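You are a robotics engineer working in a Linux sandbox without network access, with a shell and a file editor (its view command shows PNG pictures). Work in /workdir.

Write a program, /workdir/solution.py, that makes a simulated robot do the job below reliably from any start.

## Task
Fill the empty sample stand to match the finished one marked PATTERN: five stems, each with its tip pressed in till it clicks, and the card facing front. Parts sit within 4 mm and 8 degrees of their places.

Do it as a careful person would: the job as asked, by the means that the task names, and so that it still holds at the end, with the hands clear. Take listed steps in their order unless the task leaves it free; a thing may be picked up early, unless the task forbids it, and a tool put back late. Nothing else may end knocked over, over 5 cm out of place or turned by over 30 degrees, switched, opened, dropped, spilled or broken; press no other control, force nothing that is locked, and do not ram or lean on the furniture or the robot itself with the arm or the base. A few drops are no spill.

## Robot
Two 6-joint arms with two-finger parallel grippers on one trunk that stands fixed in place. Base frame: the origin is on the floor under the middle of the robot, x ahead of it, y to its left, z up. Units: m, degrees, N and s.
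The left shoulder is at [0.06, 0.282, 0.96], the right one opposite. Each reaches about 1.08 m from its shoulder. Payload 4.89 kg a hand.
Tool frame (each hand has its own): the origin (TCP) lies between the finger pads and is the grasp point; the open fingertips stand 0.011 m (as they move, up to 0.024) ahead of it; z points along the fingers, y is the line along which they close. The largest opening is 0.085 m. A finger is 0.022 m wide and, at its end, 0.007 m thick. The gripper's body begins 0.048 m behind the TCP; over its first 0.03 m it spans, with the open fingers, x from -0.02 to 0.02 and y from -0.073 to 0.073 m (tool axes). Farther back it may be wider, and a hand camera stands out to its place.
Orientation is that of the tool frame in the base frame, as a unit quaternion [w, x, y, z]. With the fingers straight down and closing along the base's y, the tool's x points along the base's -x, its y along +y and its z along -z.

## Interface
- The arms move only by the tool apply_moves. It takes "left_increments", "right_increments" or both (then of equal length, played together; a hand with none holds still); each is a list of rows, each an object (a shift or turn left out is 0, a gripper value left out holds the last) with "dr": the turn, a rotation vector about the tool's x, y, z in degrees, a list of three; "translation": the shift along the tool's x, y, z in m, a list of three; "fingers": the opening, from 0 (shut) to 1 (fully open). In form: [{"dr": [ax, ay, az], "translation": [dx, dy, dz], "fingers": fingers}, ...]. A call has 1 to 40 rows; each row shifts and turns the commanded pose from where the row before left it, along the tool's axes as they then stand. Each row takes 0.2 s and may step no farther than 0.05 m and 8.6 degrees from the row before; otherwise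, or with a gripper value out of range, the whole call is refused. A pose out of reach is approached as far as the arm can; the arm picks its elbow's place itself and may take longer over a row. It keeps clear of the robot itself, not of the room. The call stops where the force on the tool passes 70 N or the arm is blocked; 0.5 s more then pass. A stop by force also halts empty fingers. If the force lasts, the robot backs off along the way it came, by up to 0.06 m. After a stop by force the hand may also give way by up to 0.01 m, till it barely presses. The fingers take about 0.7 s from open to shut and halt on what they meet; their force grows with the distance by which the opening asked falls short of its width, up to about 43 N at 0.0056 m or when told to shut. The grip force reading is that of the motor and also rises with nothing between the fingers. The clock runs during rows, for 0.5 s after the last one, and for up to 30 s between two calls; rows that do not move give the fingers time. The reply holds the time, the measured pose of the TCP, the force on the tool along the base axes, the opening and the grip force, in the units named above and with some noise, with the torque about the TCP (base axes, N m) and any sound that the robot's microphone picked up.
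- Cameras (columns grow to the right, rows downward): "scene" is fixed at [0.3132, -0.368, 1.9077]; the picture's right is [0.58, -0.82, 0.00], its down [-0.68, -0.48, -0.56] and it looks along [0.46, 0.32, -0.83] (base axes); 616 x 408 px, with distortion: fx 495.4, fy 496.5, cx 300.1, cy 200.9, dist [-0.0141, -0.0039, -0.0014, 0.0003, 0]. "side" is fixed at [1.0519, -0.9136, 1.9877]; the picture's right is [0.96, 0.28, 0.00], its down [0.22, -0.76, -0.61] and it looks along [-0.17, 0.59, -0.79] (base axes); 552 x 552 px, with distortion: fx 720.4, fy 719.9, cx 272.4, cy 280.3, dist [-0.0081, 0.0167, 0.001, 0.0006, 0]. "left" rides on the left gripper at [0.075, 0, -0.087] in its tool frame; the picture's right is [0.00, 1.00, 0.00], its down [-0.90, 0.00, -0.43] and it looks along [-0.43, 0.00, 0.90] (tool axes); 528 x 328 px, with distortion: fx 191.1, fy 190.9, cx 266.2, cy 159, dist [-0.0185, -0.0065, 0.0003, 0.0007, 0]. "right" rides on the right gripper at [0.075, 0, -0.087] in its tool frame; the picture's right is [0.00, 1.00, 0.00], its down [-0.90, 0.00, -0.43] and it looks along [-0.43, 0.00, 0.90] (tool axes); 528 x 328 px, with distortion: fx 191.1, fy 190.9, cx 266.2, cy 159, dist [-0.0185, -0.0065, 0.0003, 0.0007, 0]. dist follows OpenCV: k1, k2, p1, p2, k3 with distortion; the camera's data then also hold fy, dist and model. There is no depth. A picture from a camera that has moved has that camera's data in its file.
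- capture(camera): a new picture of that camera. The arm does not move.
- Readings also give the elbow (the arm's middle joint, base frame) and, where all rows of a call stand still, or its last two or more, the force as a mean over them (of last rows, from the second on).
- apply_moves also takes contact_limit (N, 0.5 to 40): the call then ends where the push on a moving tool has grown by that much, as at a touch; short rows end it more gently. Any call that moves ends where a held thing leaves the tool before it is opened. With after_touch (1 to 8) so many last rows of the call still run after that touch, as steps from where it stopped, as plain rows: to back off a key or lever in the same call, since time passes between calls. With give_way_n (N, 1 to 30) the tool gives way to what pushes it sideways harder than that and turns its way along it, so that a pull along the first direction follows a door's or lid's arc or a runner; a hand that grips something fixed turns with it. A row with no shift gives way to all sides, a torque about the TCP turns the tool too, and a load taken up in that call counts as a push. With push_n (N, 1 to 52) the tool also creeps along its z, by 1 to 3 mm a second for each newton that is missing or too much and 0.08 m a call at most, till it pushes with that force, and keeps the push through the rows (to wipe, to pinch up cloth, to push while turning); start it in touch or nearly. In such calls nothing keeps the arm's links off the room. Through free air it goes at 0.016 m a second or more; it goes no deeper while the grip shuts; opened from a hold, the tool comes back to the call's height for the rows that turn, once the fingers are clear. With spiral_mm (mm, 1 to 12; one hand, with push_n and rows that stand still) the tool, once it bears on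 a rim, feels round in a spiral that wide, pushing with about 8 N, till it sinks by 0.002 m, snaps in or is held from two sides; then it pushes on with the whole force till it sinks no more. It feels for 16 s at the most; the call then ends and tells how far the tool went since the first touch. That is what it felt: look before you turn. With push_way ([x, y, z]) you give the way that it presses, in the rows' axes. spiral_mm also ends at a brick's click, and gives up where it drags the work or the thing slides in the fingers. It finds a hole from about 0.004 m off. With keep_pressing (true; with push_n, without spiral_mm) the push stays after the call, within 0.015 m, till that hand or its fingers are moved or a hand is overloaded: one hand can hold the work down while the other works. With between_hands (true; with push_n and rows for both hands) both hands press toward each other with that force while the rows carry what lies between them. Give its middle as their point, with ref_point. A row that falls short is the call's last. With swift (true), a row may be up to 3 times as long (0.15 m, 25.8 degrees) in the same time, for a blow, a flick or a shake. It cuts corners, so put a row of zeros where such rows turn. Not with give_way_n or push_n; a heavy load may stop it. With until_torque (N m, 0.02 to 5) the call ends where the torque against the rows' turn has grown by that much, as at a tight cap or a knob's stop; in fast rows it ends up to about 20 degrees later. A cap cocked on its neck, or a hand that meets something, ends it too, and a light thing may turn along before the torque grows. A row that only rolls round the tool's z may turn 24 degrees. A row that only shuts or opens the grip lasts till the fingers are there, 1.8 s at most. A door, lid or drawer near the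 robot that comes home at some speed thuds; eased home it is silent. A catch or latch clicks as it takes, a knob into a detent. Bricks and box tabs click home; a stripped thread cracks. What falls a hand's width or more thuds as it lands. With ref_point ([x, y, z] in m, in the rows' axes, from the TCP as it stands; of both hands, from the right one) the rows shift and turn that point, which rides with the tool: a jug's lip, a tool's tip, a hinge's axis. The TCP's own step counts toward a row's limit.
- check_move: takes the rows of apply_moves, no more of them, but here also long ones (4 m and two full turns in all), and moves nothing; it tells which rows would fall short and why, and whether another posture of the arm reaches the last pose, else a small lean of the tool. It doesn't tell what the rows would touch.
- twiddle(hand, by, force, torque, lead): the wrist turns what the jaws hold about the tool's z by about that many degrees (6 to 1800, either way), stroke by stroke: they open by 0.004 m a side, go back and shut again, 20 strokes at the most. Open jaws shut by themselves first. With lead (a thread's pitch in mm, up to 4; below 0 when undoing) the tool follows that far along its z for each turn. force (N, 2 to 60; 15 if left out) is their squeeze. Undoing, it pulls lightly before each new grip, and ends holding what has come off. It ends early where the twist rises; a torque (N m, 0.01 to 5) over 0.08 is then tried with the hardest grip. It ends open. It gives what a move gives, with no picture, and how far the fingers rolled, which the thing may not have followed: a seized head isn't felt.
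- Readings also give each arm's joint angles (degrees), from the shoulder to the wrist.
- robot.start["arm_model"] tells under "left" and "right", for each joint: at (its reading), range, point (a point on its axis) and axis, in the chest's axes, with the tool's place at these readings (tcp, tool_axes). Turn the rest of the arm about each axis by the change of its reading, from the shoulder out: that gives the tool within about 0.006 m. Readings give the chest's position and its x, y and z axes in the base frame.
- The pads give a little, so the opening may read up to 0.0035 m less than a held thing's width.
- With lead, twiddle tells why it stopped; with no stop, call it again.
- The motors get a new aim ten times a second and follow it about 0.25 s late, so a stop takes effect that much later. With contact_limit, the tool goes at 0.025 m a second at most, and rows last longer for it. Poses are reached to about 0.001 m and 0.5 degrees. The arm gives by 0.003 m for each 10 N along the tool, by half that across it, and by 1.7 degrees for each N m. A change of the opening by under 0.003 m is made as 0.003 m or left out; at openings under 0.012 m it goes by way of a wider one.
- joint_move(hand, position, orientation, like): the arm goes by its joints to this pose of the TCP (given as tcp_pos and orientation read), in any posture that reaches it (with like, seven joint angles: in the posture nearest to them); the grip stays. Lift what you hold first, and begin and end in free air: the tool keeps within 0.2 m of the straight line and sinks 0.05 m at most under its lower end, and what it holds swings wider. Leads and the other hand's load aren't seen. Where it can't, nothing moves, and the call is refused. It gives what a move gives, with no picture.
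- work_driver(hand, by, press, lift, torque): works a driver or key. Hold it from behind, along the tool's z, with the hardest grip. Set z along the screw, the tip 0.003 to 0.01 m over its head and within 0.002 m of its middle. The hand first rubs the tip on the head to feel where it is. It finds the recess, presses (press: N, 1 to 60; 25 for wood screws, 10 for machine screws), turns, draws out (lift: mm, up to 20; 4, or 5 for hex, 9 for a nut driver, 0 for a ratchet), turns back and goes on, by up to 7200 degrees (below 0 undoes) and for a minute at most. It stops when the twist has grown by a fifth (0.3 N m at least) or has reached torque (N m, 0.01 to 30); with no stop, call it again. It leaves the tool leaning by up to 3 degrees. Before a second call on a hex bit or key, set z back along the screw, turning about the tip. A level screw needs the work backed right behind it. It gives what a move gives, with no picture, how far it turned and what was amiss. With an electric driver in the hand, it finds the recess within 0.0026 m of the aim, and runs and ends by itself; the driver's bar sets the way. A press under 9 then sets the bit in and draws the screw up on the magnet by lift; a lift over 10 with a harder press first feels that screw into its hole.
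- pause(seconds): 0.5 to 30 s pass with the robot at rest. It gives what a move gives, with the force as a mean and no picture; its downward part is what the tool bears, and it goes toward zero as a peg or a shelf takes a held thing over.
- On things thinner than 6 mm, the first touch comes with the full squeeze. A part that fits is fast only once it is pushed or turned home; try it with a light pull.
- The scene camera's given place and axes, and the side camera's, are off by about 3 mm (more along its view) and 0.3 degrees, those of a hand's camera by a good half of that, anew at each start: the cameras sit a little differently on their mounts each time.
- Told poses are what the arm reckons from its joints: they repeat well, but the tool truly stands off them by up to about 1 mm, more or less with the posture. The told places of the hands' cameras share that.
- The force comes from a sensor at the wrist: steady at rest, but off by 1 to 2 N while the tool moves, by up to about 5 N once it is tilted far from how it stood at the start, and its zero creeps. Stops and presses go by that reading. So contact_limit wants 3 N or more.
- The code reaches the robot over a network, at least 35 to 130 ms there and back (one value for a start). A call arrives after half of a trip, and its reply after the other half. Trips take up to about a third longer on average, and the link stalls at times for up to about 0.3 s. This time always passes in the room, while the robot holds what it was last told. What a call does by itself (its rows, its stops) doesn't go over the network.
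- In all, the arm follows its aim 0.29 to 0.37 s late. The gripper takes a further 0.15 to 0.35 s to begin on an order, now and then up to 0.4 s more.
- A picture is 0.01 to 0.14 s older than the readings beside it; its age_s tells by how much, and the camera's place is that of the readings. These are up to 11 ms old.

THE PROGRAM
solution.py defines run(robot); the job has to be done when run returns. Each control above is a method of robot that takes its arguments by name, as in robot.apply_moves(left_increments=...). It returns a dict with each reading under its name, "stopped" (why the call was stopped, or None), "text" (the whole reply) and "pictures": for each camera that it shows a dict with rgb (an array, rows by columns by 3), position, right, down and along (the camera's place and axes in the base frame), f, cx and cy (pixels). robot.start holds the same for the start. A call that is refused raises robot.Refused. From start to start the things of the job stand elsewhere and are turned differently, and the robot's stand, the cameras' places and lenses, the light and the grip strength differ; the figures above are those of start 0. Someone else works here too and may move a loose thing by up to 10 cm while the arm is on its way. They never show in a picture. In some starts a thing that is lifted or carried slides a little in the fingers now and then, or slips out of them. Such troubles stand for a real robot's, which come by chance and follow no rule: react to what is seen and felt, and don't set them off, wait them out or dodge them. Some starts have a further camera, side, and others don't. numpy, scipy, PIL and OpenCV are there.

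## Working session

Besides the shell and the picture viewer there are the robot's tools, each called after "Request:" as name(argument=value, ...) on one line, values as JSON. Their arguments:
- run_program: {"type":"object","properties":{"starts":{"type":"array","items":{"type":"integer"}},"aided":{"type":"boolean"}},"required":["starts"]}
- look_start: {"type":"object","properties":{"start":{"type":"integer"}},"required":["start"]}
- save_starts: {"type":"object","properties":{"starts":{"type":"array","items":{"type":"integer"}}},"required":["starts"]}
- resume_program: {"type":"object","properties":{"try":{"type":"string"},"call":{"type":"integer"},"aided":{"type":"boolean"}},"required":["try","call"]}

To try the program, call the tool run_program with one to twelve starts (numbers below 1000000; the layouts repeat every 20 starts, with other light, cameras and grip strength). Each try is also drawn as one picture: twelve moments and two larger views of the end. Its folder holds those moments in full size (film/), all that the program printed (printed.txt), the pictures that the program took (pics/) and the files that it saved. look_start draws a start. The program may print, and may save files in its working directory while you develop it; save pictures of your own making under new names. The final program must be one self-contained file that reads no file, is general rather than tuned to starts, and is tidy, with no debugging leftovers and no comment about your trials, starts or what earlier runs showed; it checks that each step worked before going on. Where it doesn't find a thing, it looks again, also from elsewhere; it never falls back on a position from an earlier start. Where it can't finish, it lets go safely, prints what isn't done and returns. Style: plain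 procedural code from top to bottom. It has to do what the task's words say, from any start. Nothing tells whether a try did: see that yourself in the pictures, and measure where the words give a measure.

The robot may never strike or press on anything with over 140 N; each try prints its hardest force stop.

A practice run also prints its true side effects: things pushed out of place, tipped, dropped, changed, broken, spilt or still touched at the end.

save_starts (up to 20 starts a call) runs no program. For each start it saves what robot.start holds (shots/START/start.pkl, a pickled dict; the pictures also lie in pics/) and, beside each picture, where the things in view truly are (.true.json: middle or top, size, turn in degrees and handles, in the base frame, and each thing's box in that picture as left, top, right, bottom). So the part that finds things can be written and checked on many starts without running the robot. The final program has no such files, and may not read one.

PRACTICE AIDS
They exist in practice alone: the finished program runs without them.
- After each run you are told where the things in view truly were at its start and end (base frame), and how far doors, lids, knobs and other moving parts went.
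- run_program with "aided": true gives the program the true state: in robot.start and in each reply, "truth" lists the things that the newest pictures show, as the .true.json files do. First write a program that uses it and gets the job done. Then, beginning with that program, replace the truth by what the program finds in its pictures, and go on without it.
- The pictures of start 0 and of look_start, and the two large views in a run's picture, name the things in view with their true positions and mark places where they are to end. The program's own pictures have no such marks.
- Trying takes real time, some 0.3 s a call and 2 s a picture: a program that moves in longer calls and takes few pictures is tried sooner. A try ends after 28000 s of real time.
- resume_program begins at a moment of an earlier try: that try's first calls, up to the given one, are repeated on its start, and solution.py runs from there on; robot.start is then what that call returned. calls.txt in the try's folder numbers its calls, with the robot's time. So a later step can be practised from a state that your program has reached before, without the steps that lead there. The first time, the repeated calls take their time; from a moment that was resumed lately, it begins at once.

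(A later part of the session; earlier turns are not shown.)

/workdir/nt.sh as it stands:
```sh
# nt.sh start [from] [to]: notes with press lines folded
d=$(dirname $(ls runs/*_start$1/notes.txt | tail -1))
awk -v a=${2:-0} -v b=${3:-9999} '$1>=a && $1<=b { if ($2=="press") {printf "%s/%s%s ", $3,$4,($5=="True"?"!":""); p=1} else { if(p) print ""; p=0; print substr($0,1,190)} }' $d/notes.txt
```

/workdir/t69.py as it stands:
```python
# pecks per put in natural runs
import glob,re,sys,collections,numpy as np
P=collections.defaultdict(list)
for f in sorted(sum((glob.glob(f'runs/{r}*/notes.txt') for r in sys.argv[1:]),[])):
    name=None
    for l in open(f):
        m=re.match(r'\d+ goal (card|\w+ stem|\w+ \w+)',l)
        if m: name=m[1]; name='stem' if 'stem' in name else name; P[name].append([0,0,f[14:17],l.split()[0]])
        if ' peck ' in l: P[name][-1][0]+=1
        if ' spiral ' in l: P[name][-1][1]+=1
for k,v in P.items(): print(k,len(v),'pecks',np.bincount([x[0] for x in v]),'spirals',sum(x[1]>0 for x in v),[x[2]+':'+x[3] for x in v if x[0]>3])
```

```bash
cd /workdir; export OMP_NUM_THREADS=1 OPENBLAS_NUM_THREADS=1; python3 ok.py 038; python3 t69.py 038; python3 ev.py 038 267 260 258; sh nt.sh 267 | grep -B8 -A28 "SETBACK" | grep -v "found \|spot " | head -60
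```

```text
038_start258 ok  471 worst 1.0 tilt 0   ['mascara brush slipped out of'] pecks 13 rocks 0
038_start259 ok  448 worst 0.9 tilt 1   [] pecks 16 rocks 0
038_start260 ok  620 worst 1.2 tilt 2   ['flocked tip sticks in its bo', 'card would not go in'] pecks 33 rocks 0
038_start261 ok  428 worst 1.1 tilt 0   [] pecks 11 rocks 0
038_start262 ok  390 worst 1.4 tilt 0   [] pecks 11 rocks 0
038_start263 ok  434 worst 3.2 tilt 5   [] pecks 15 rocks 0
038_start264 ok  448 worst 2.2 tilt 3   [] pecks 11 rocks 0
038_start265 ok  377 worst 3.0 tilt 5   [] pecks 11 rocks 0
038_start266 ok  374 worst 1.0 tilt 0   [] pecks 11 rocks 0
038_start267 BAD 978 worst 912.0 tilt 103 [('silicone tip', array([-482.,  -90., -769.]), 103)]  ['silicone tip slipped out of '] pecks 12 rocks 0
stem 50 pecks [ 0 50] spirals 17 []
mascara brush 10 pecks [0 9 0 0 0 1] spirals 0 ['260:206']
silicone tip 9 pecks [0 9] spirals 0 []
flocked tip 10 pecks [ 0 10] spirals 0 []
steel ball 10 pecks [0 9 0 1] spirals 0 []
lip brush 10 pecks [0 8 0 1 1] spirals 0 ['260:450']
card 12 pecks [0 6 0 2 1 0 3] spirals 0 ['259:351', '260:503', '260:530', '260:578']
258
   187 JUMP mascara brush [ 0.948 -0.347  0.755]->[ 0.948 -0.347  0.764] tilt 92
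   188 JUMP mascara brush [ 0.948 -0.347  0.764]->[ 0.948 -0.347  0.771] tilt 92
   189 JUMP mascara brush [ 0.948 -0.347  0.771]->[ 0.948 -0.347  0.781] tilt 92
   190 JUMP mascara brush [ 0.948 -0.347  0.781]->[ 0.756 -0.517  0.805] tilt 92
   191 JUMP mascara brush [ 0.756 -0.517  0.805]->[ 0.756 -0.518  0.755] tilt 92
   210 SETBACK the mascara brush slipped out of the fingers
   210 fell mascara brush [ 0.756 -0.517  0.781]->[ 0.769 -0.507  0.754] tilt 94
   470 END real 535.1 cpu 60.4 sim 972.9
260
   180 JUMP mascara brush [ 0.938 -0.152  0.755]->[ 0.938 -0.152  0.764] tilt 91
   181 JUMP mascara brush [ 0.938 -0.152  0.764]->[ 0.938 -0.152  0.771] tilt 91
   182 JUMP mascara brush [ 0.938 -0.152  0.771]->[ 0.938 -0.152  0.78 ] tilt 91
   183 JUMP mascara brush [ 0.938 -0.152  0.78 ]->[ 0.756 -0.231  0.806] tilt 90
   184 JUMP mascara brush [ 0.756 -0.231  0.806]->[ 0.756 -0.231  0.755] tilt 90
   328 JUMP steel ball tip [ 0.831 -0.38   0.771]->[ 0.831 -0.381  0.777] tilt 2
   330 SETBACK the flocked tip sticks in its board
   555 SETBACK the card would not go in
   619 END real 669.2 cpu 73.9 sim 1247.3
267
   229 SETBACK the silicone tip slipped out of the fingers
   229 fell silicone tip [ 0.705 -0.371  0.781]->[0.165 0.056 0.048] tilt 98
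   977 END real 1096.4 cpu 168.4 sim 2177.2
221 sight silicone tip 1.5 [0.458 1.5 -0.000]
224 pick silicone tip right False -0.221
225 width 10.4
226 lift -0.700 10.4
227 lift -0.600 10.4
228 lift -0.200 10.4
228 level 105.0
229 HEARD thud
229 SETBACK the silicone tip slipped out of the fingers
247 card [0.302 0.005]
247 standing [[flo 0.594] [ste 0.550] [pin 0.648] [whi 0.749] [blu 0.767] [gol 0.661] [gre 0.663] [mas 0.435]]
247 suspects [[0.624 0.559 0.252] [0.586 0.563 0.439] [0.579 0.559 0.295] [0.578 0.557 0.342] [0.557 0.567 0.390] [0.342 0.609 -0.074]]
254 fits 3 [[sil 0.188]] silicone tip [0.574 0.256 0.768] [0.956 0.168 -0.242] None
260 fits 3 [[sil 0.171]] silicone tip [0.556 0.427 0.777] [0.000 0.000 1.0] None
266 fits 3 [[sil 0.362]] silicone tip [0.534 0.267 0.756] [-0.291 -0.926 -0.242] None
272 fits 3 [[sil 0.379]] silicone tip [0.536 0.330 0.756] [-0.160 0.957 -0.242] None
296 suspects [[0.420 0.598 0.295] [0.419 0.598 0.315] [0.378 0.598 0.247] [0.376 0.724 0.237] [0.361 0.599 0.366] [0.358 0.520 0.330]]
302 fits 3 [[sil 0.350]] silicone tip [0.591 0.279 0.756] [-0.006 -0.970 -0.242] None
308 fits 3 [[sil 0.358]] silicone tip [0.591 0.271 0.756] [-0.015 -0.970 -0.242] None
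314 fits 3 [[sil 0.296]] silicone tip [0.719 0.247 0.756] [-0.910 -0.335 -0.242] None
320 fits 3 [[sil 0.316]] silicone tip [0.591 0.389 0.756] [-0.048 -0.969 -0.242] None
323 sight flocked tip 0.985 [-0.006 -0.500 0.000]
326 pick flocked tip right False -0.256
327 width 10.4
328 lift -1.0 10.4
329 lift -1.0 10.4
330 lift -0.700 10.4
330 level 55.0
334 goal flocked tip 0.455 0.477 [-0.328 0.275 -0.422] [-0.060 -0.160 -0.000] [-0.394 0.009 -0.593]
337 held flocked tip 0.398 0 0.541 [-3.9 -0.191 2.1] [1.4 -0.007 -0.000]
```

```bash
cd /workdir; wc -l src/*; cat src/p1* src/p2*
```

```text
    19 src/c1.py
    22 src/c2.py
    32 src/c3.py
    62 src/dev.py
   318 src/p1.py
   248 src/p2.py
   508 src/p3.py
   296 src/p4.py
   699 src/p5.py
  2204 total
"""Fill the empty sample stand to match the one marked PATTERN.

Lengths are in metres and angles in degrees.  A pose is (position, rotation matrix) in the base
frame; a "spot" is (x, y, yaw) of a thing that stands flat on the bench, with its own x pointing
away from the robot.
"""
import functools
import itertools
from types import SimpleNamespace

import cv2
import numpy as np
from scipy.optimize import linear_sum_assignment
from scipy.spatial import cKDTree
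from scipy.spatial.transform import Rotation

# ---------------------------------------------------------------- geometry

UP = np.array([0.0, 0.0, 1.0])
FINGERS_DOWN = np.diag([-1.0, 1.0, -1.0])
BENCH = 0.75
SKYLINE = 0.875


class Setback(Exception):
    """A step did not work out; the job goes on after a fresh look."""


def altered(record, **fields):
    return SimpleNamespace(**{**vars(record), **fields})


def unit(v):
    return np.asarray(v, float) / max(np.linalg.norm(v), 1e-12)


def turn(axis, degrees=1.0):
    return Rotation.from_rotvec(np.asarray(axis, float) * degrees, degrees=True).as_matrix()


def heading(degrees):
    return np.array([np.cos(np.radians(degrees)), np.sin(np.radians(degrees)), 0.0])


def bearing(v):
    return np.degrees(np.arctan2(v[1], v[0]))


def wrap(degrees):
    return (degrees + 180.0) % 360.0 - 180.0


def swing(a, b):
    """Rotation vector of the shortest turn from direction a to direction b."""
    cross = np.cross(unit(a), unit(b))
    return unit(cross) * np.degrees(np.arctan2(np.linalg.norm(cross), unit(a) @ unit(b)))


def tool(azimuth, tilt, roll=0.0):
    """Fingers down, leaning to point along the azimuth; the camera is on the rear side."""
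    return turn(UP, azimuth) @ turn([1, 0, 0], roll) @ turn([0, 1, 0], -tilt) @ FINGERS_DOWN


def on_bench(spot):
    return np.array([spot[0], spot[1], BENCH]), turn(UP, spot[2])


def carry(pose, points):
    return np.asarray(points, float) @ pose[1].T + pose[0]


def local(pose, points):
    return (np.asarray(points, float) - pose[0]) @ pose[1]


def compose(outer, inner):
    return carry(outer, inner[0]), outer[1] @ inner[1]


def inverse(pose):
    return -pose[0] @ pose[1], pose[1].T


def shifted(pose, by):
    return pose[0] + np.asarray(by, float), pose[1]


def grid(*axes):
    return np.array(list(itertools.product(*axes)), float)


def span(reach, step):
    return np.arange(-round(reach / step), round(reach / step) + 1) * step


def block(x, y, z):
    """Corners of a box given in mm."""
    return grid(x, y, z) / 1000


def lathe(*profile, at=(0, 0)):
    """Points of a convex round body from (height, radius) pairs in mm."""
    return np.array([[at[0] + r * np.cos(a), at[1] + r * np.sin(a), h] for h, r in profile
                     for a in np.arange(24) * np.pi / 12]) / 1000


# ---------------------------------------------------------------- reach and clearance

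SIDE = {"left": 1, "right": -1}
OTHER = {"left": "right", "right": "left"}
SHOULDER = {hand: np.array([0.06, side * 0.42, 0.96]) for hand, side in SIDE.items()}
JOINT_LOW = np.array([-165, -90, 14, -60, 20, -170])
JOINT_HIGH = np.array([165, 105, 160, 268, 160, 170])
FULL_OPENING = 0.085
EMPTY = 0.0008


def wrist_and_pan(hand, pose):
    """The centre of the wrist, and the heading of the plane in which the arm bends."""
    wrist = pose[0] - 0.242 * pose[1][:, 2]
    away = wrist - SHOULDER[hand]
    return wrist, bearing(away) + SIDE[hand] * np.degrees(np.arcsin(0.134 / max(np.hypot(*away[:2]), 0.2)))


def posture(hand, pose):
    """Joint angles and the centres of the wrist's housings, or None if out of reach."""
    side, axes, (wrist, pan) = SIDE[hand], pose[1], wrist_and_pan(hand, pose)
    away = wrist - SHOULDER[hand]
    if np.hypot(*away[:2]) < 0.2:
        return None
    ahead, across = heading(pan), heading(pan + 90)
    link = unit(np.cross(axes[:, 2], across))
    out, high = (away - 0.1 * link) @ ahead, (away - 0.1 * link)[2]
    bend = (out ** 2 + high ** 2 - 0.425 ** 2 - 0.392 ** 2) / (2 * 0.425 * 0.392)
    if abs(bend) >= 1:
        return None
    elbow = np.arccos(bend)
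    lift = np.arctan2(out, high) - np.arctan2(0.392 * np.sin(elbow), 0.425 + 0.392 * bend)
    level = np.cross(across, link)
    joints = np.degrees([
        -side * np.radians(pan), lift, elbow, lift + elbow - np.arctan2(-link[2], link @ ahead),
        np.pi / 2 + np.arctan2(side * np.cross(level, axes[:, 2]) @ link, level @ axes[:, 2]),
        np.arctan2(side * np.cross(link, axes[:, 0]) @ axes[:, 2], -link @ axes[:, 0])])
    if (joints < JOINT_LOW).any() or (joints > JOINT_HIGH).any():
        return None
    housing = wrist - 0.1 * link
    return joints, np.array([wrist, housing, housing + side * 0.134 * across])


def within_reach(hand, pose):
    """The pose, drawn in toward the shoulder as far as it takes to reach it."""
    inward = unit((SHOULDER[hand] - pose[0]) * [1, 1, 0])
    nearer = (shifted(pose, back * inward) for back in np.arange(0, 0.25, 0.005))
    return next((trial for trial in nearer if posture(hand, trial)), pose)


def finger_end(opening):
    """How far the fingertips stand ahead of the TCP."""
    return np.sqrt(0.0571 ** 2 - (opening / 2 - 0.0052) ** 2) - 0.0329


def hand_sections(opening):
    """The gripper as lofts of (z, x from, x to, half width) in mm."""
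    end, half = finger_end(opening) * 1000, opening * 500
    return [[(end, -11, 11, half + 8), (end - 5, -11, 11, half + 13), (end - 22, -11, 11, half + 15),
             (end - 25, -17, 17, half + 22), (end - 44, -19, 19, half + 34),
             (-65, -20, 20, 66 + 0.3 * half), (-80, -36, 36, 60), (-95, -39, 39, 42),
             (-200, -42, 42, 42)],
            [(-79, -58, -30, 26), (-121, -58, -30, 26)],
            [(-79, 40, 104, 15), (-113, 40, 104, 15)]]


@functools.lru_cache(None)
def hand_points(opening):
    """Points on the gripper's surface, in the tool frame."""
    points = []
    for loft in hand_sections(opening):
        for a, b in zip(loft, loft[1:]):
            for z, x0, x1, y in np.linspace(a, b, int((a[0] - b[0]) / 10) + 2):
                xs = np.linspace(x0, x1, int((x1 - x0) / 9) + 2)
                ys = np.linspace(-y, y, int(y / 4.5) + 2)
                points += [block(xs, (-y, y), [z]), block((x0, x1), ys, [z])]
    return np.vstack(points)


def prism(spot, x, y, height):
    """An obstacle on the bench: a box given in mm in the frame of a spot."""
    centre = carry(on_bench(spot), [sum(x) / 2000, sum(y) / 2000, 0])
    return [centre[0], centre[1], *heading(spot[2])[:2], (x[1] - x[0]) / 2000, (y[1] - y[0]) / 2000,
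            BENCH + height / 1000]


def distance(points, prisms):
    """Distance from each point to the nearest obstacle; negative inside one."""
    x, y, cos, sin, half_x, half_y, top = np.array(prisms).T
    dx, dy = points[:, :1] - x, points[:, 1:2] - y
    gaps = np.array([abs(dx * cos + dy * sin) - half_x, abs(dy * cos - dx * sin) - half_y,
                     points[:, 2:] - top])
    return (np.linalg.norm(np.maximum(gaps, 0), axis=0) + np.minimum(gaps.max(0), 0)).min(1)


def clearance(hand, pose, shape, prisms, headroom=0.03):
    """Least gap between the hand and the obstacles; -1 if the pose, or that much above it, is out of reach."""
    arm = posture(hand, pose)
    if arm is None or posture(hand, shifted(pose, headroom * UP)) is None:
        return -1.0
    points = carry(pose, shape)
    return min(distance(points, prisms).min(), points[shape[:, 2] < -0.04, 2].min() - BENCH,
               distance(arm[1], prisms).min() - 0.07, arm[1][:, 2].min() - BENCH - 0.07)


# ---------------------------------------------------------------- motion

def measured(cell, hand):
    w, x, y, z = cell.reading[hand + "_orientation"]
    return np.array(cell.reading[hand + "_tcp_pos"]), Rotation.from_quat([x, y, z, w]).as_matrix()


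def opening(cell, hand):
    return float(np.clip(cell.reading[hand + "_opening"], 0, FULL_OPENING))


def load(cell, hand):
    return cell.reading[hand + "_ft_force"][2]


def lean_and_azimuth(axes):
    lean = swing(-UP, axes[:, 2])
    return lean, bearing((turn(lean, -1) @ axes @ FINGERS_DOWN)[:, 0])


def poses_between(hand, start, goal, step):
    """A straight path on which the wrist rolls the way that keeps it inside its range."""
    (lean0, azimuth0), (lean1, azimuth1) = lean_and_azimuth(start[1]), lean_and_azimuth(goal[1])
    pan0, pan1 = wrist_and_pan(hand, start)[1], wrist_and_pan(hand, goal)[1]
    twist = wrap(azimuth1 - pan1) - wrap(azimuth0 - pan0) + pan1 - pan0
    first, last = posture(hand, start), posture(hand, goal)
    if first and last:
        change = last[0] - first[0]
        twist += 360 * round((SIDE[hand] * (change[5] - change[0]) - twist) / 360)
    count = int(np.ceil(max(np.linalg.norm(goal[0] - start[0]) / step - 1e-3,
                            (np.linalg.norm(lean1 - lean0) + abs(twist)) / 8 - 1e-3, 1)))
    return [(start[0] + (goal[0] - start[0]) * t,
             turn(lean0 + (lean1 - lean0) * t) @ tool(azimuth0 + twist * t, 0))
            for t in np.arange(1, count + 1) / count]


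def move(cell, hand, *goals, step=0.03, fingers=None, rest=1, touch=None):
    """Go through the poses in straight lines.  Returns True if a touch ended the move.

    The robot takes rows to 0.1 mm and 0.01 degrees, so the commanded pose is tracked with rows
    that are rounded likewise."""
    path = [cell.aim[hand]]
    for goal in goals:
        path += poses_between(hand, path[-1], goal, step)
    path = path[1:] + [path[-1]] * rest
    options = {"contact_limit": touch} if touch else {}
    for first in range(0, len(path), 40):
        rows = []
        for position, axes in path[first:first + 40]:
            here, facing = cell.aim[hand]
            shift = np.round((position - here) @ facing, 4)
            spin = np.round(Rotation.from_matrix(facing.T @ axes).as_rotvec(degrees=True), 2)
            cell.aim[hand] = here + facing @ shift, facing @ turn(spin)
            rows.append({"translation": shift.tolist(), "dr": spin.tolist()})
        if fingers is not None:
            rows[0]["fingers"] = min(fingers / FULL_OPENING, 1.0)
        cell.reading = cell.robot.apply_moves(**{hand + "_increments": rows}, **options)
        cell.clicked |= "snap" in str(cell.reading.get("heard"))
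        stopped = cell.reading["stopped"]
        if stopped:
            cell.aim[hand] = measured(cell, hand)
        if cell.held and opening(cell, cell.held.hand) < EMPTY:
            name, cell.held = cell.held.name, None
            raise Setback(f"the {name} slipped out of the fingers")
        if stopped and touch:
            return True
        if stopped:
            raise Setback(f"the {hand} hand's move was cut short: {stopped}")
    return False


def set_fingers(cell, hand, width):
    move(cell, hand, fingers=width)
    return opening(cell, hand)


def path_through(hand, *corners):
    return [within_reach(hand, pose) for a, b in zip(corners, corners[1:]) for pose in poses_between(hand, a, b, 0.03)]


def travel(cell, hand, goal, fingers=None, aside=(0, 0, 0), prisms=None):
    """Rise clear of everything on the bench, cross over, and come straight down.  Tells if the goal was reached.

    The crossing goes by way of a point that lies "aside" from the goal.  If obstacles are given it is
    as low as they allow, so that a part that slips has not far to fall."""
    start, shape = cell.aim[hand], hand_points(0.012)
    if cell.held and cell.held.hand == hand:
        shape = np.vstack([shape, carry(cell.held.grip, np.vstack(SHAPES[cell.held.name]))])
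    hang = max(-(shape @ axes[2]).min() for _, axes in [start, *poses_between(hand, start, goal, 1)])
    for level in hang + np.linspace(BENCH + 0.045, SKYLINE, 9):
        up, over = (shifted(pose, max(level - pose[0][2], 0) * UP) for pose in (start, goal))
        detour = [shifted(over, aside + (level - over[0][2]) * UP), shifted(over, aside)] * any(aside)
        if prisms and all(clearance(hand, pose, shape, prisms, 0) > 0.015
                          for pose in [up, *path_through(hand, up, *detour, over)]):
            break
    if prisms: note("level", (level - hang - BENCH) * 1000)
    move(cell, hand, *path_through(hand, start, up, *detour, over, goal), step=0.045, fingers=fingers)
    error = measured(cell, hand)[0] - cell.aim[hand][0]
    cell.aim[hand] = shifted(cell.aim[hand], error if np.linalg.norm(error) > 0.002 else error / 2)
    return np.linalg.norm(cell.aim[hand][0] - goal[0]) < 0.01


def park(cell, hand):
    goal = np.array([0.45, SIDE[hand] * 0.5, 1.0]), tool(0, 0)
    if np.linalg.norm(cell.aim[hand][0] - goal[0]) > 0.01:
        travel(cell, hand, goal)

# ---------------------------------------------------------------- pictures

def picture(cell, hand, raw):
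    """A hand camera's picture, with its hand's pose and with colours relative to the bench's."""
    place, mount = cell.mounts[hand]
    axes = np.array([raw["right"], raw["down"], raw["along"]], float)
    facing = axes.T @ mount
    pose = np.array(raw["position"], float) - facing @ place, facing
    pic = SimpleNamespace(hand=hand, raw=raw, axes=axes, pose=pose, image=raw["rgb"].astype(np.float32),
                          eye=carry(pose, place + cell.lens_shift[hand]))
    pic.mask = open_view(pic, finger_bodies(pose, opening(cell, hand)), 1)
    points = grid(np.arange(*cell.area[:2], 0.005), np.arange(*cell.area[2:], 0.005), [BENCH])
    pixels = project(pic, points[ground(cell, points) == BENCH])
    bare = pic.mask * open_view(pic, [body for name in cell.spots for body in bodies_of(cell, name, cell.spots[name])])
    colours = sample(pic.image, pixels)[sample(bare, pixels) > 0.99]
    if len(colours) > 100:
        ranked = colours[np.argsort(colours.sum(1))]
        cell.white[hand] = ranked[int(0.55 * len(ranked)):int(0.8 * len(ranked))].mean(0)
    pic.image /= cell.white[hand]
    return pic


def take(cell, hand):
    return picture(cell, hand, cell.robot.capture(camera=hand)["pictures"][hand])


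def pads(end, width, half=11, thick=8):
    return [block((-half, half), (s * width * 500, s * (width * 500 + thick)),
                  (end * 1000 - 37.5, end * 1000)) for s in (-1, 1)]


def finger_bodies(pose, width):
    """Convex bodies that cover the two fingers."""
    end, half = finger_end(width) * 1000, width * 500
    bodies = pads(end / 1000, width, 10.3)
    for s in (-1, 1):
        bodies.append(block((-11, 10), (s * (half + 7), s * (half + 15)), (end - 50, end - 12)))
        bodies.append(np.vstack([block((-17, 17), (s * (half + 4), s * (half + 23)), [end - 30]),
                                 block((-19, 14), (s * 3, s * 72), [-62])]))
    bodies.append(block((-20, 14), (-45, 45), (-62, -48)))
    return [carry(pose, body) for body in bodies]


def flatten(pic, points):
    seen = (points - pic.eye) @ pic.axes.T
    return seen[..., :2] / np.maximum(seen[..., 2:], 1e-3)


def project(pic, points):
    x, y = np.moveaxis(np.clip(flatten(pic, points), -2.5, 2.5), -1, 0)
    k1, k2, p1, p2, k3 = pic.raw["dist"]
    r2 = x * x + y * y
    gain = 1 + np.minimum(r2, 3) * (k1 + np.minimum(r2, 3) * (k2 + np.minimum(r2, 3) * k3))
    return np.stack([pic.raw["f"] * (x * gain + 2 * p1 * x * y + p2 * (r2 + 2 * x * x)) + pic.raw["cx"],
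                     pic.raw["fy"] * (y * gain + p1 * (r2 + 2 * y * y) + 2 * p2 * x * y) + pic.raw["cy"]],
                    -1) - 0.5


def sample(image, pixels):
    """Bilinear look-up; zero outside the picture."""
    flat = np.asarray(pixels, np.float32).reshape(-1, 2)
    padded = np.pad(flat, ((0, -len(flat) % 1024 + 1024), (0, 0))).reshape(-1, 1024, 2)
    values = cv2.remap(image, padded[..., 0], padded[..., 1], cv2.INTER_LINEAR)
    return values.reshape(-1, *image.shape[2:])[:len(flat)].reshape(pixels.shape[:-1] + image.shape[2:])


def blur(image, sigma):
    return cv2.GaussianBlur(image, (0, 0), sigma)


def open_view(pic, bodies, margin=2):
    """Mask of the pixels that the bodies don't cover."""
    mask = np.ones(pic.image.shape[:2], np.uint8)
    for body in bodies:
        if ((body - pic.eye) @ pic.axes[2]).min() > 0.005:
            cv2.fillConvexPoly(mask, cv2.convexHull(np.round(project(pic, body)).astype(np.int32)), 0)
    size = np.ones((2 * margin + 1,) * 2, np.uint8)
    return cv2.erode(mask, size, borderValue=0).astype(np.float32)


def gain_between(pic, earlier):
    return np.median((pic.image + 0.05) / (earlier.image + 0.05), axis=(0, 1))


def changes(view, empty):
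    """The view with only what has come into it since the empty picture was taken."""
    return altered(view, image=view.image - gain_between(view, empty) * empty.image, backdrop=empty.image)


def close_up(pic, point):
    """The part of a picture round a point, as an ideal camera that looks straight there would see it.

    Its "grain" holds the doubled direction of the edge at each pixel, and the mask; "glints" marks round
    highlights, "dots" whatever is small and much brighter than its surroundings."""
    along = unit(point - pic.eye)
    right = unit(np.cross(pic.axes[1], along))
    axes, focal = np.array([right, np.cross(along, right), along]), 1.25 * pic.raw["f"]
    columns, rows = np.meshgrid(np.arange(200) - 99.5, np.arange(200) - 99.5)
    pixels = project(pic, pic.eye + np.dstack([columns / focal, rows / focal, np.ones_like(rows)]) @ axes)
    image, mask = sample(pic.image, pixels), sample(pic.mask, pixels)
    down, across = np.gradient(blur(image, 1), axis=(0, 1))
    grain = ((across + 1j * down) ** 2).sum(-1) / ((across ** 2 + down ** 2).sum(-1) + 0.015 ** 2)
    (yy, xy), (_, xx) = map(np.gradient, np.gradient(blur(image.mean(-1), 2.0)))
    glints = np.tanh(np.maximum(-(xx + yy) / 2 - np.hypot((xx - yy) / 2, xy), 0) / 0.014)
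    dots = np.tanh(cv2.morphologyEx(image.mean(-1), cv2.MORPH_TOPHAT, np.ones((9, 9))) / 0.3) * mask
    return SimpleNamespace(eye=pic.eye, axes=axes, raw=dict(f=focal, fy=focal, cx=100, cy=100, dist=[0] * 5),
                           image=image, mask=mask, glints=blur(cv2.dilate(glints, np.ones((5, 5))), 1), dots=dots,
                           grain=np.float32(np.dstack([grain.real, grain.imag, mask])))


def nearness(pic, points):
    """A weight that favours the pictures taken from close by."""
    return (0.3 / np.linalg.norm(points - pic.eye, axis=-1)) ** 4


def likeness(colours, wanted, shade=0.35, tint=0.12):
    """1 where the colours are the wanted one, falling to 0; shading counts less than hue."""
    def split(c):
        level = np.mean(c, -1, keepdims=True)
        return np.log(level[..., 0] + 0.12), (c - level) / (level + 0.15)

    (level, hue), (level0, hue0) = split(colours), split(np.array(wanted))
    slack = tint + 0.25 * np.linalg.norm(hue0, axis=-1)
    return np.exp(-0.5 * ((level - level0) ** 2 / shade ** 2 + ((hue - hue0) ** 2).sum(-1) / slack ** 2))


# ---------------------------------------------------------------- fitting models to edges

def outline(pic, bodies):
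    """Points along the silhouettes of convex bodies, as weights on the bodies' stacked corners.

    Returns the two corner indices and the fraction for each point, and its normal in the picture.
    Points that another body covers are left out."""
    corners = np.vstack(bodies)
    flat = flatten(pic, corners) * pic.raw["f"]
    firsts = np.cumsum([0] + [len(body) for body in bodies])
    hulls = [a + cv2.convexHull(flat[a:b].astype(np.float32), returnPoints=False)[:, 0]
             for a, b in zip(firsts, firsts[1:])]
    found = []
    for hull in hulls:
        after = np.roll(hull, -1)
        run = np.r_[0, np.cumsum(np.linalg.norm(flat[after] - flat[hull], axis=1))]
        count = int(np.clip(run[-1] / 1.5, 8, 300))
        along = (np.arange(count) + 0.5) * run[-1] / count
        i = np.clip(np.searchsorted(run, along) - 1, 0, len(hull) - 1)
        a, b, part = hull[i], after[i], (along - run[i]) / (run[i + 1] - run[i] + 1e-12)
        at = flat[a] + (flat[b] - flat[a]) * part[:, None]
        keep = np.ones(count, bool)
        for other in hulls:
            if other is not hull:
                edge = flat[np.roll(other, -1)] - flat[other]
                out = edge[:, ::-1] * [1, -1] / (np.linalg.norm(edge, axis=1, keepdims=True) + 1e-12)
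                keep &= ((at[:, None] - flat[other]) * out).sum(-1).max(1) > 0.7
        found.append((a[keep], b[keep], part[keep]))
    a, b, part = (np.concatenate(column) for column in zip(*found))
    edge = flat[b] - flat[a]
    return a, b, part[:, None], edge[:, ::-1] * [1, -1] / (np.linalg.norm(edge, axis=1)[:, None] + 1e-12)


def edge_offsets(pic, pixels, normals, reach):
    """Distance in pixels along each normal to the strongest near edge, and its strength."""
    steps = np.arange(-reach - 1, reach + 1.01, 0.5)
    line = pixels[:, None] + steps[:, None] * normals[:, None]
    tangent = (normals[:, ::-1] * [1, -1])[:, None]
    profile = sum(sample(pic.image, line + k * tangent) for k in (-0.8, 0, 0.8)) / 3
    slope = np.linalg.norm(profile[:, 2:] - profile[:, :-2], axis=-1)
    peak = (slope[:, 1:-1] >= slope[:, 2:]) & (slope[:, 1:-1] >= slope[:, :-2])
    best = np.argmax(peak * slope[:, 1:-1] * np.exp(-0.85 * (steps[2:-2] / reach) ** 2), 1)
    rows = np.arange(len(slope))
    before, at, after = (slope[rows, best + k] for k in range(3))
    finer = 0.25 * np.clip((before - after) / np.minimum(before - 2 * at + after, -1e-6), -1, 1)
    return steps[2:-2][best] + finer, at * peak[rows, best]


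def fit(pics, model, guess, spread, reaches=(3, 2, 1.5, 1.5), contrast=0.1):
    """Adjust the numbers of model(numbers, pic) -> bodies till the outlines lie on edges.

    Returns the numbers and the share of the visible outline that has an edge under it."""
    guess, spread = np.array(guess, float), np.array(spread, float)
    numbers = guess
    for reach in reaches:
        slopes, offsets, weights = [], [], []
        for pic in pics:
            a, b, part, normals = outline(pic, model(numbers, pic))
            pixels = []
            for trial in [numbers, *(numbers + np.diag(spread) / 100)]:
                corners = np.vstack(model(trial, pic))
                pixels.append(project(pic, corners[a] * (1 - part) + corners[b] * part))
            seen = sample(pic.mask, pixels[0]) > 0.99
            offset, strength = edge_offsets(pic, pixels[0], normals, reach)
            slopes.append(100 * ((np.array(pixels[1:]) - pixels[0]) * normals).sum(-1).T[seen])
            offsets.append(offset[seen])
            weights.append(np.minimum(strength[seen] / contrast, 1) ** 2)
        slopes, offsets, weights = np.vstack(slopes), np.concatenate(offsets), np.concatenate(weights)
        if len(offsets) < 8:
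            return guess, 0.0
        step = np.zeros(len(guess))
        for scale in (reach, reach / 2, reach / 3, max(reach / 4, 0.4)):
            trust = weights / (1 + ((offsets - slopes @ step) / scale) ** 2) ** 2
            step = np.linalg.solve(slopes.T @ (slopes * trust[:, None]) + np.eye(len(guess)) / 2,
                                   slopes.T @ (trust * offsets) + (guess - numbers) / spread / 2)
        numbers = numbers + step * spread
    return numbers, float(np.mean(weights * (abs(offsets - slopes @ step) < 0.7)))


def edge_scores(pics, bodies, shifts, contrast=0.1):
    """For each shift of the bodies, how well their outlines meet edges (0 to 1)."""
    total, count = np.zeros(len(shifts)), np.zeros(len(shifts))
    corners = np.vstack(bodies)
    for pic in pics:
        a, b, part, normals = outline(pic, bodies)
        pixels = project(pic, corners[a] * (1 - part) + corners[b] * part + shifts[:, None])
        smooth = blur(pic.image, 0.7)
        step = sample(smooth, pixels + 0.7 * normals) - sample(smooth, pixels - 0.7 * normals)
        seen = sample(pic.mask, pixels) > 0.99
        total += (np.tanh(np.linalg.norm(step, axis=-1) / (2 * contrast)) * seen).sum(1)
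        count += seen.sum(1)
    return total / np.maximum(count, 0.5 * count.max() + 10)


def agreement(views, bodies, shifts):
    """For each shift of the bodies, how well their outlines follow the grain of the close-ups (-1 to 1)."""
    total, count = np.zeros(len(shifts)), np.zeros(len(shifts))
    corners = np.vstack(bodies)
    for view in views:
        a, b, part, normals = outline(view, bodies)
        pixels = project(view, corners[a] * (1 - part) + corners[b] * part + shifts[:, None])
        (cos, sin, seen), (x, y) = np.moveaxis(sample(view.grain, pixels), -1, 0), normals.T
        total += (seen * (cos * (x * x - y * y) + sin * 2 * x * y)).sum(1)
        count += seen.sum(1)
    return total / np.maximum(count, 0.5 * count.max() + 10)


def calibrate(cell, hand, pics):
    """Find the camera's true place on the hand from the open fingers in its pictures."""
    bare = [altered(pic, mask=open_view(pic, finger_bodies(pic.pose, FULL_OPENING)[2:], 1)) for pic in pics]
    shape = pads(0.0099, FULL_OPENING, 9.1)
    steps = span(0.005, 0.001)
    shifts = grid(steps, steps, 2 * steps) @ cell.mounts[hand][1]
    scores = sum(edge_scores([pic], [carry(pic.pose, pad) for pad in shape], -shifts @ pic.pose[1].T, 0.25)
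                 for pic in bare)
    shift, _ = fit(bare, lambda n, pic: [carry(pic.pose, pad - n) for pad in shape],
                   shifts[scores.argmax()], [0.003] * 3, contrast=0.2)
    cell.lens_shift[hand] = cell.lens_shift[hand] + shift
    for pic in pics:
        pic.eye = pic.eye + pic.pose[1] @ shift
```

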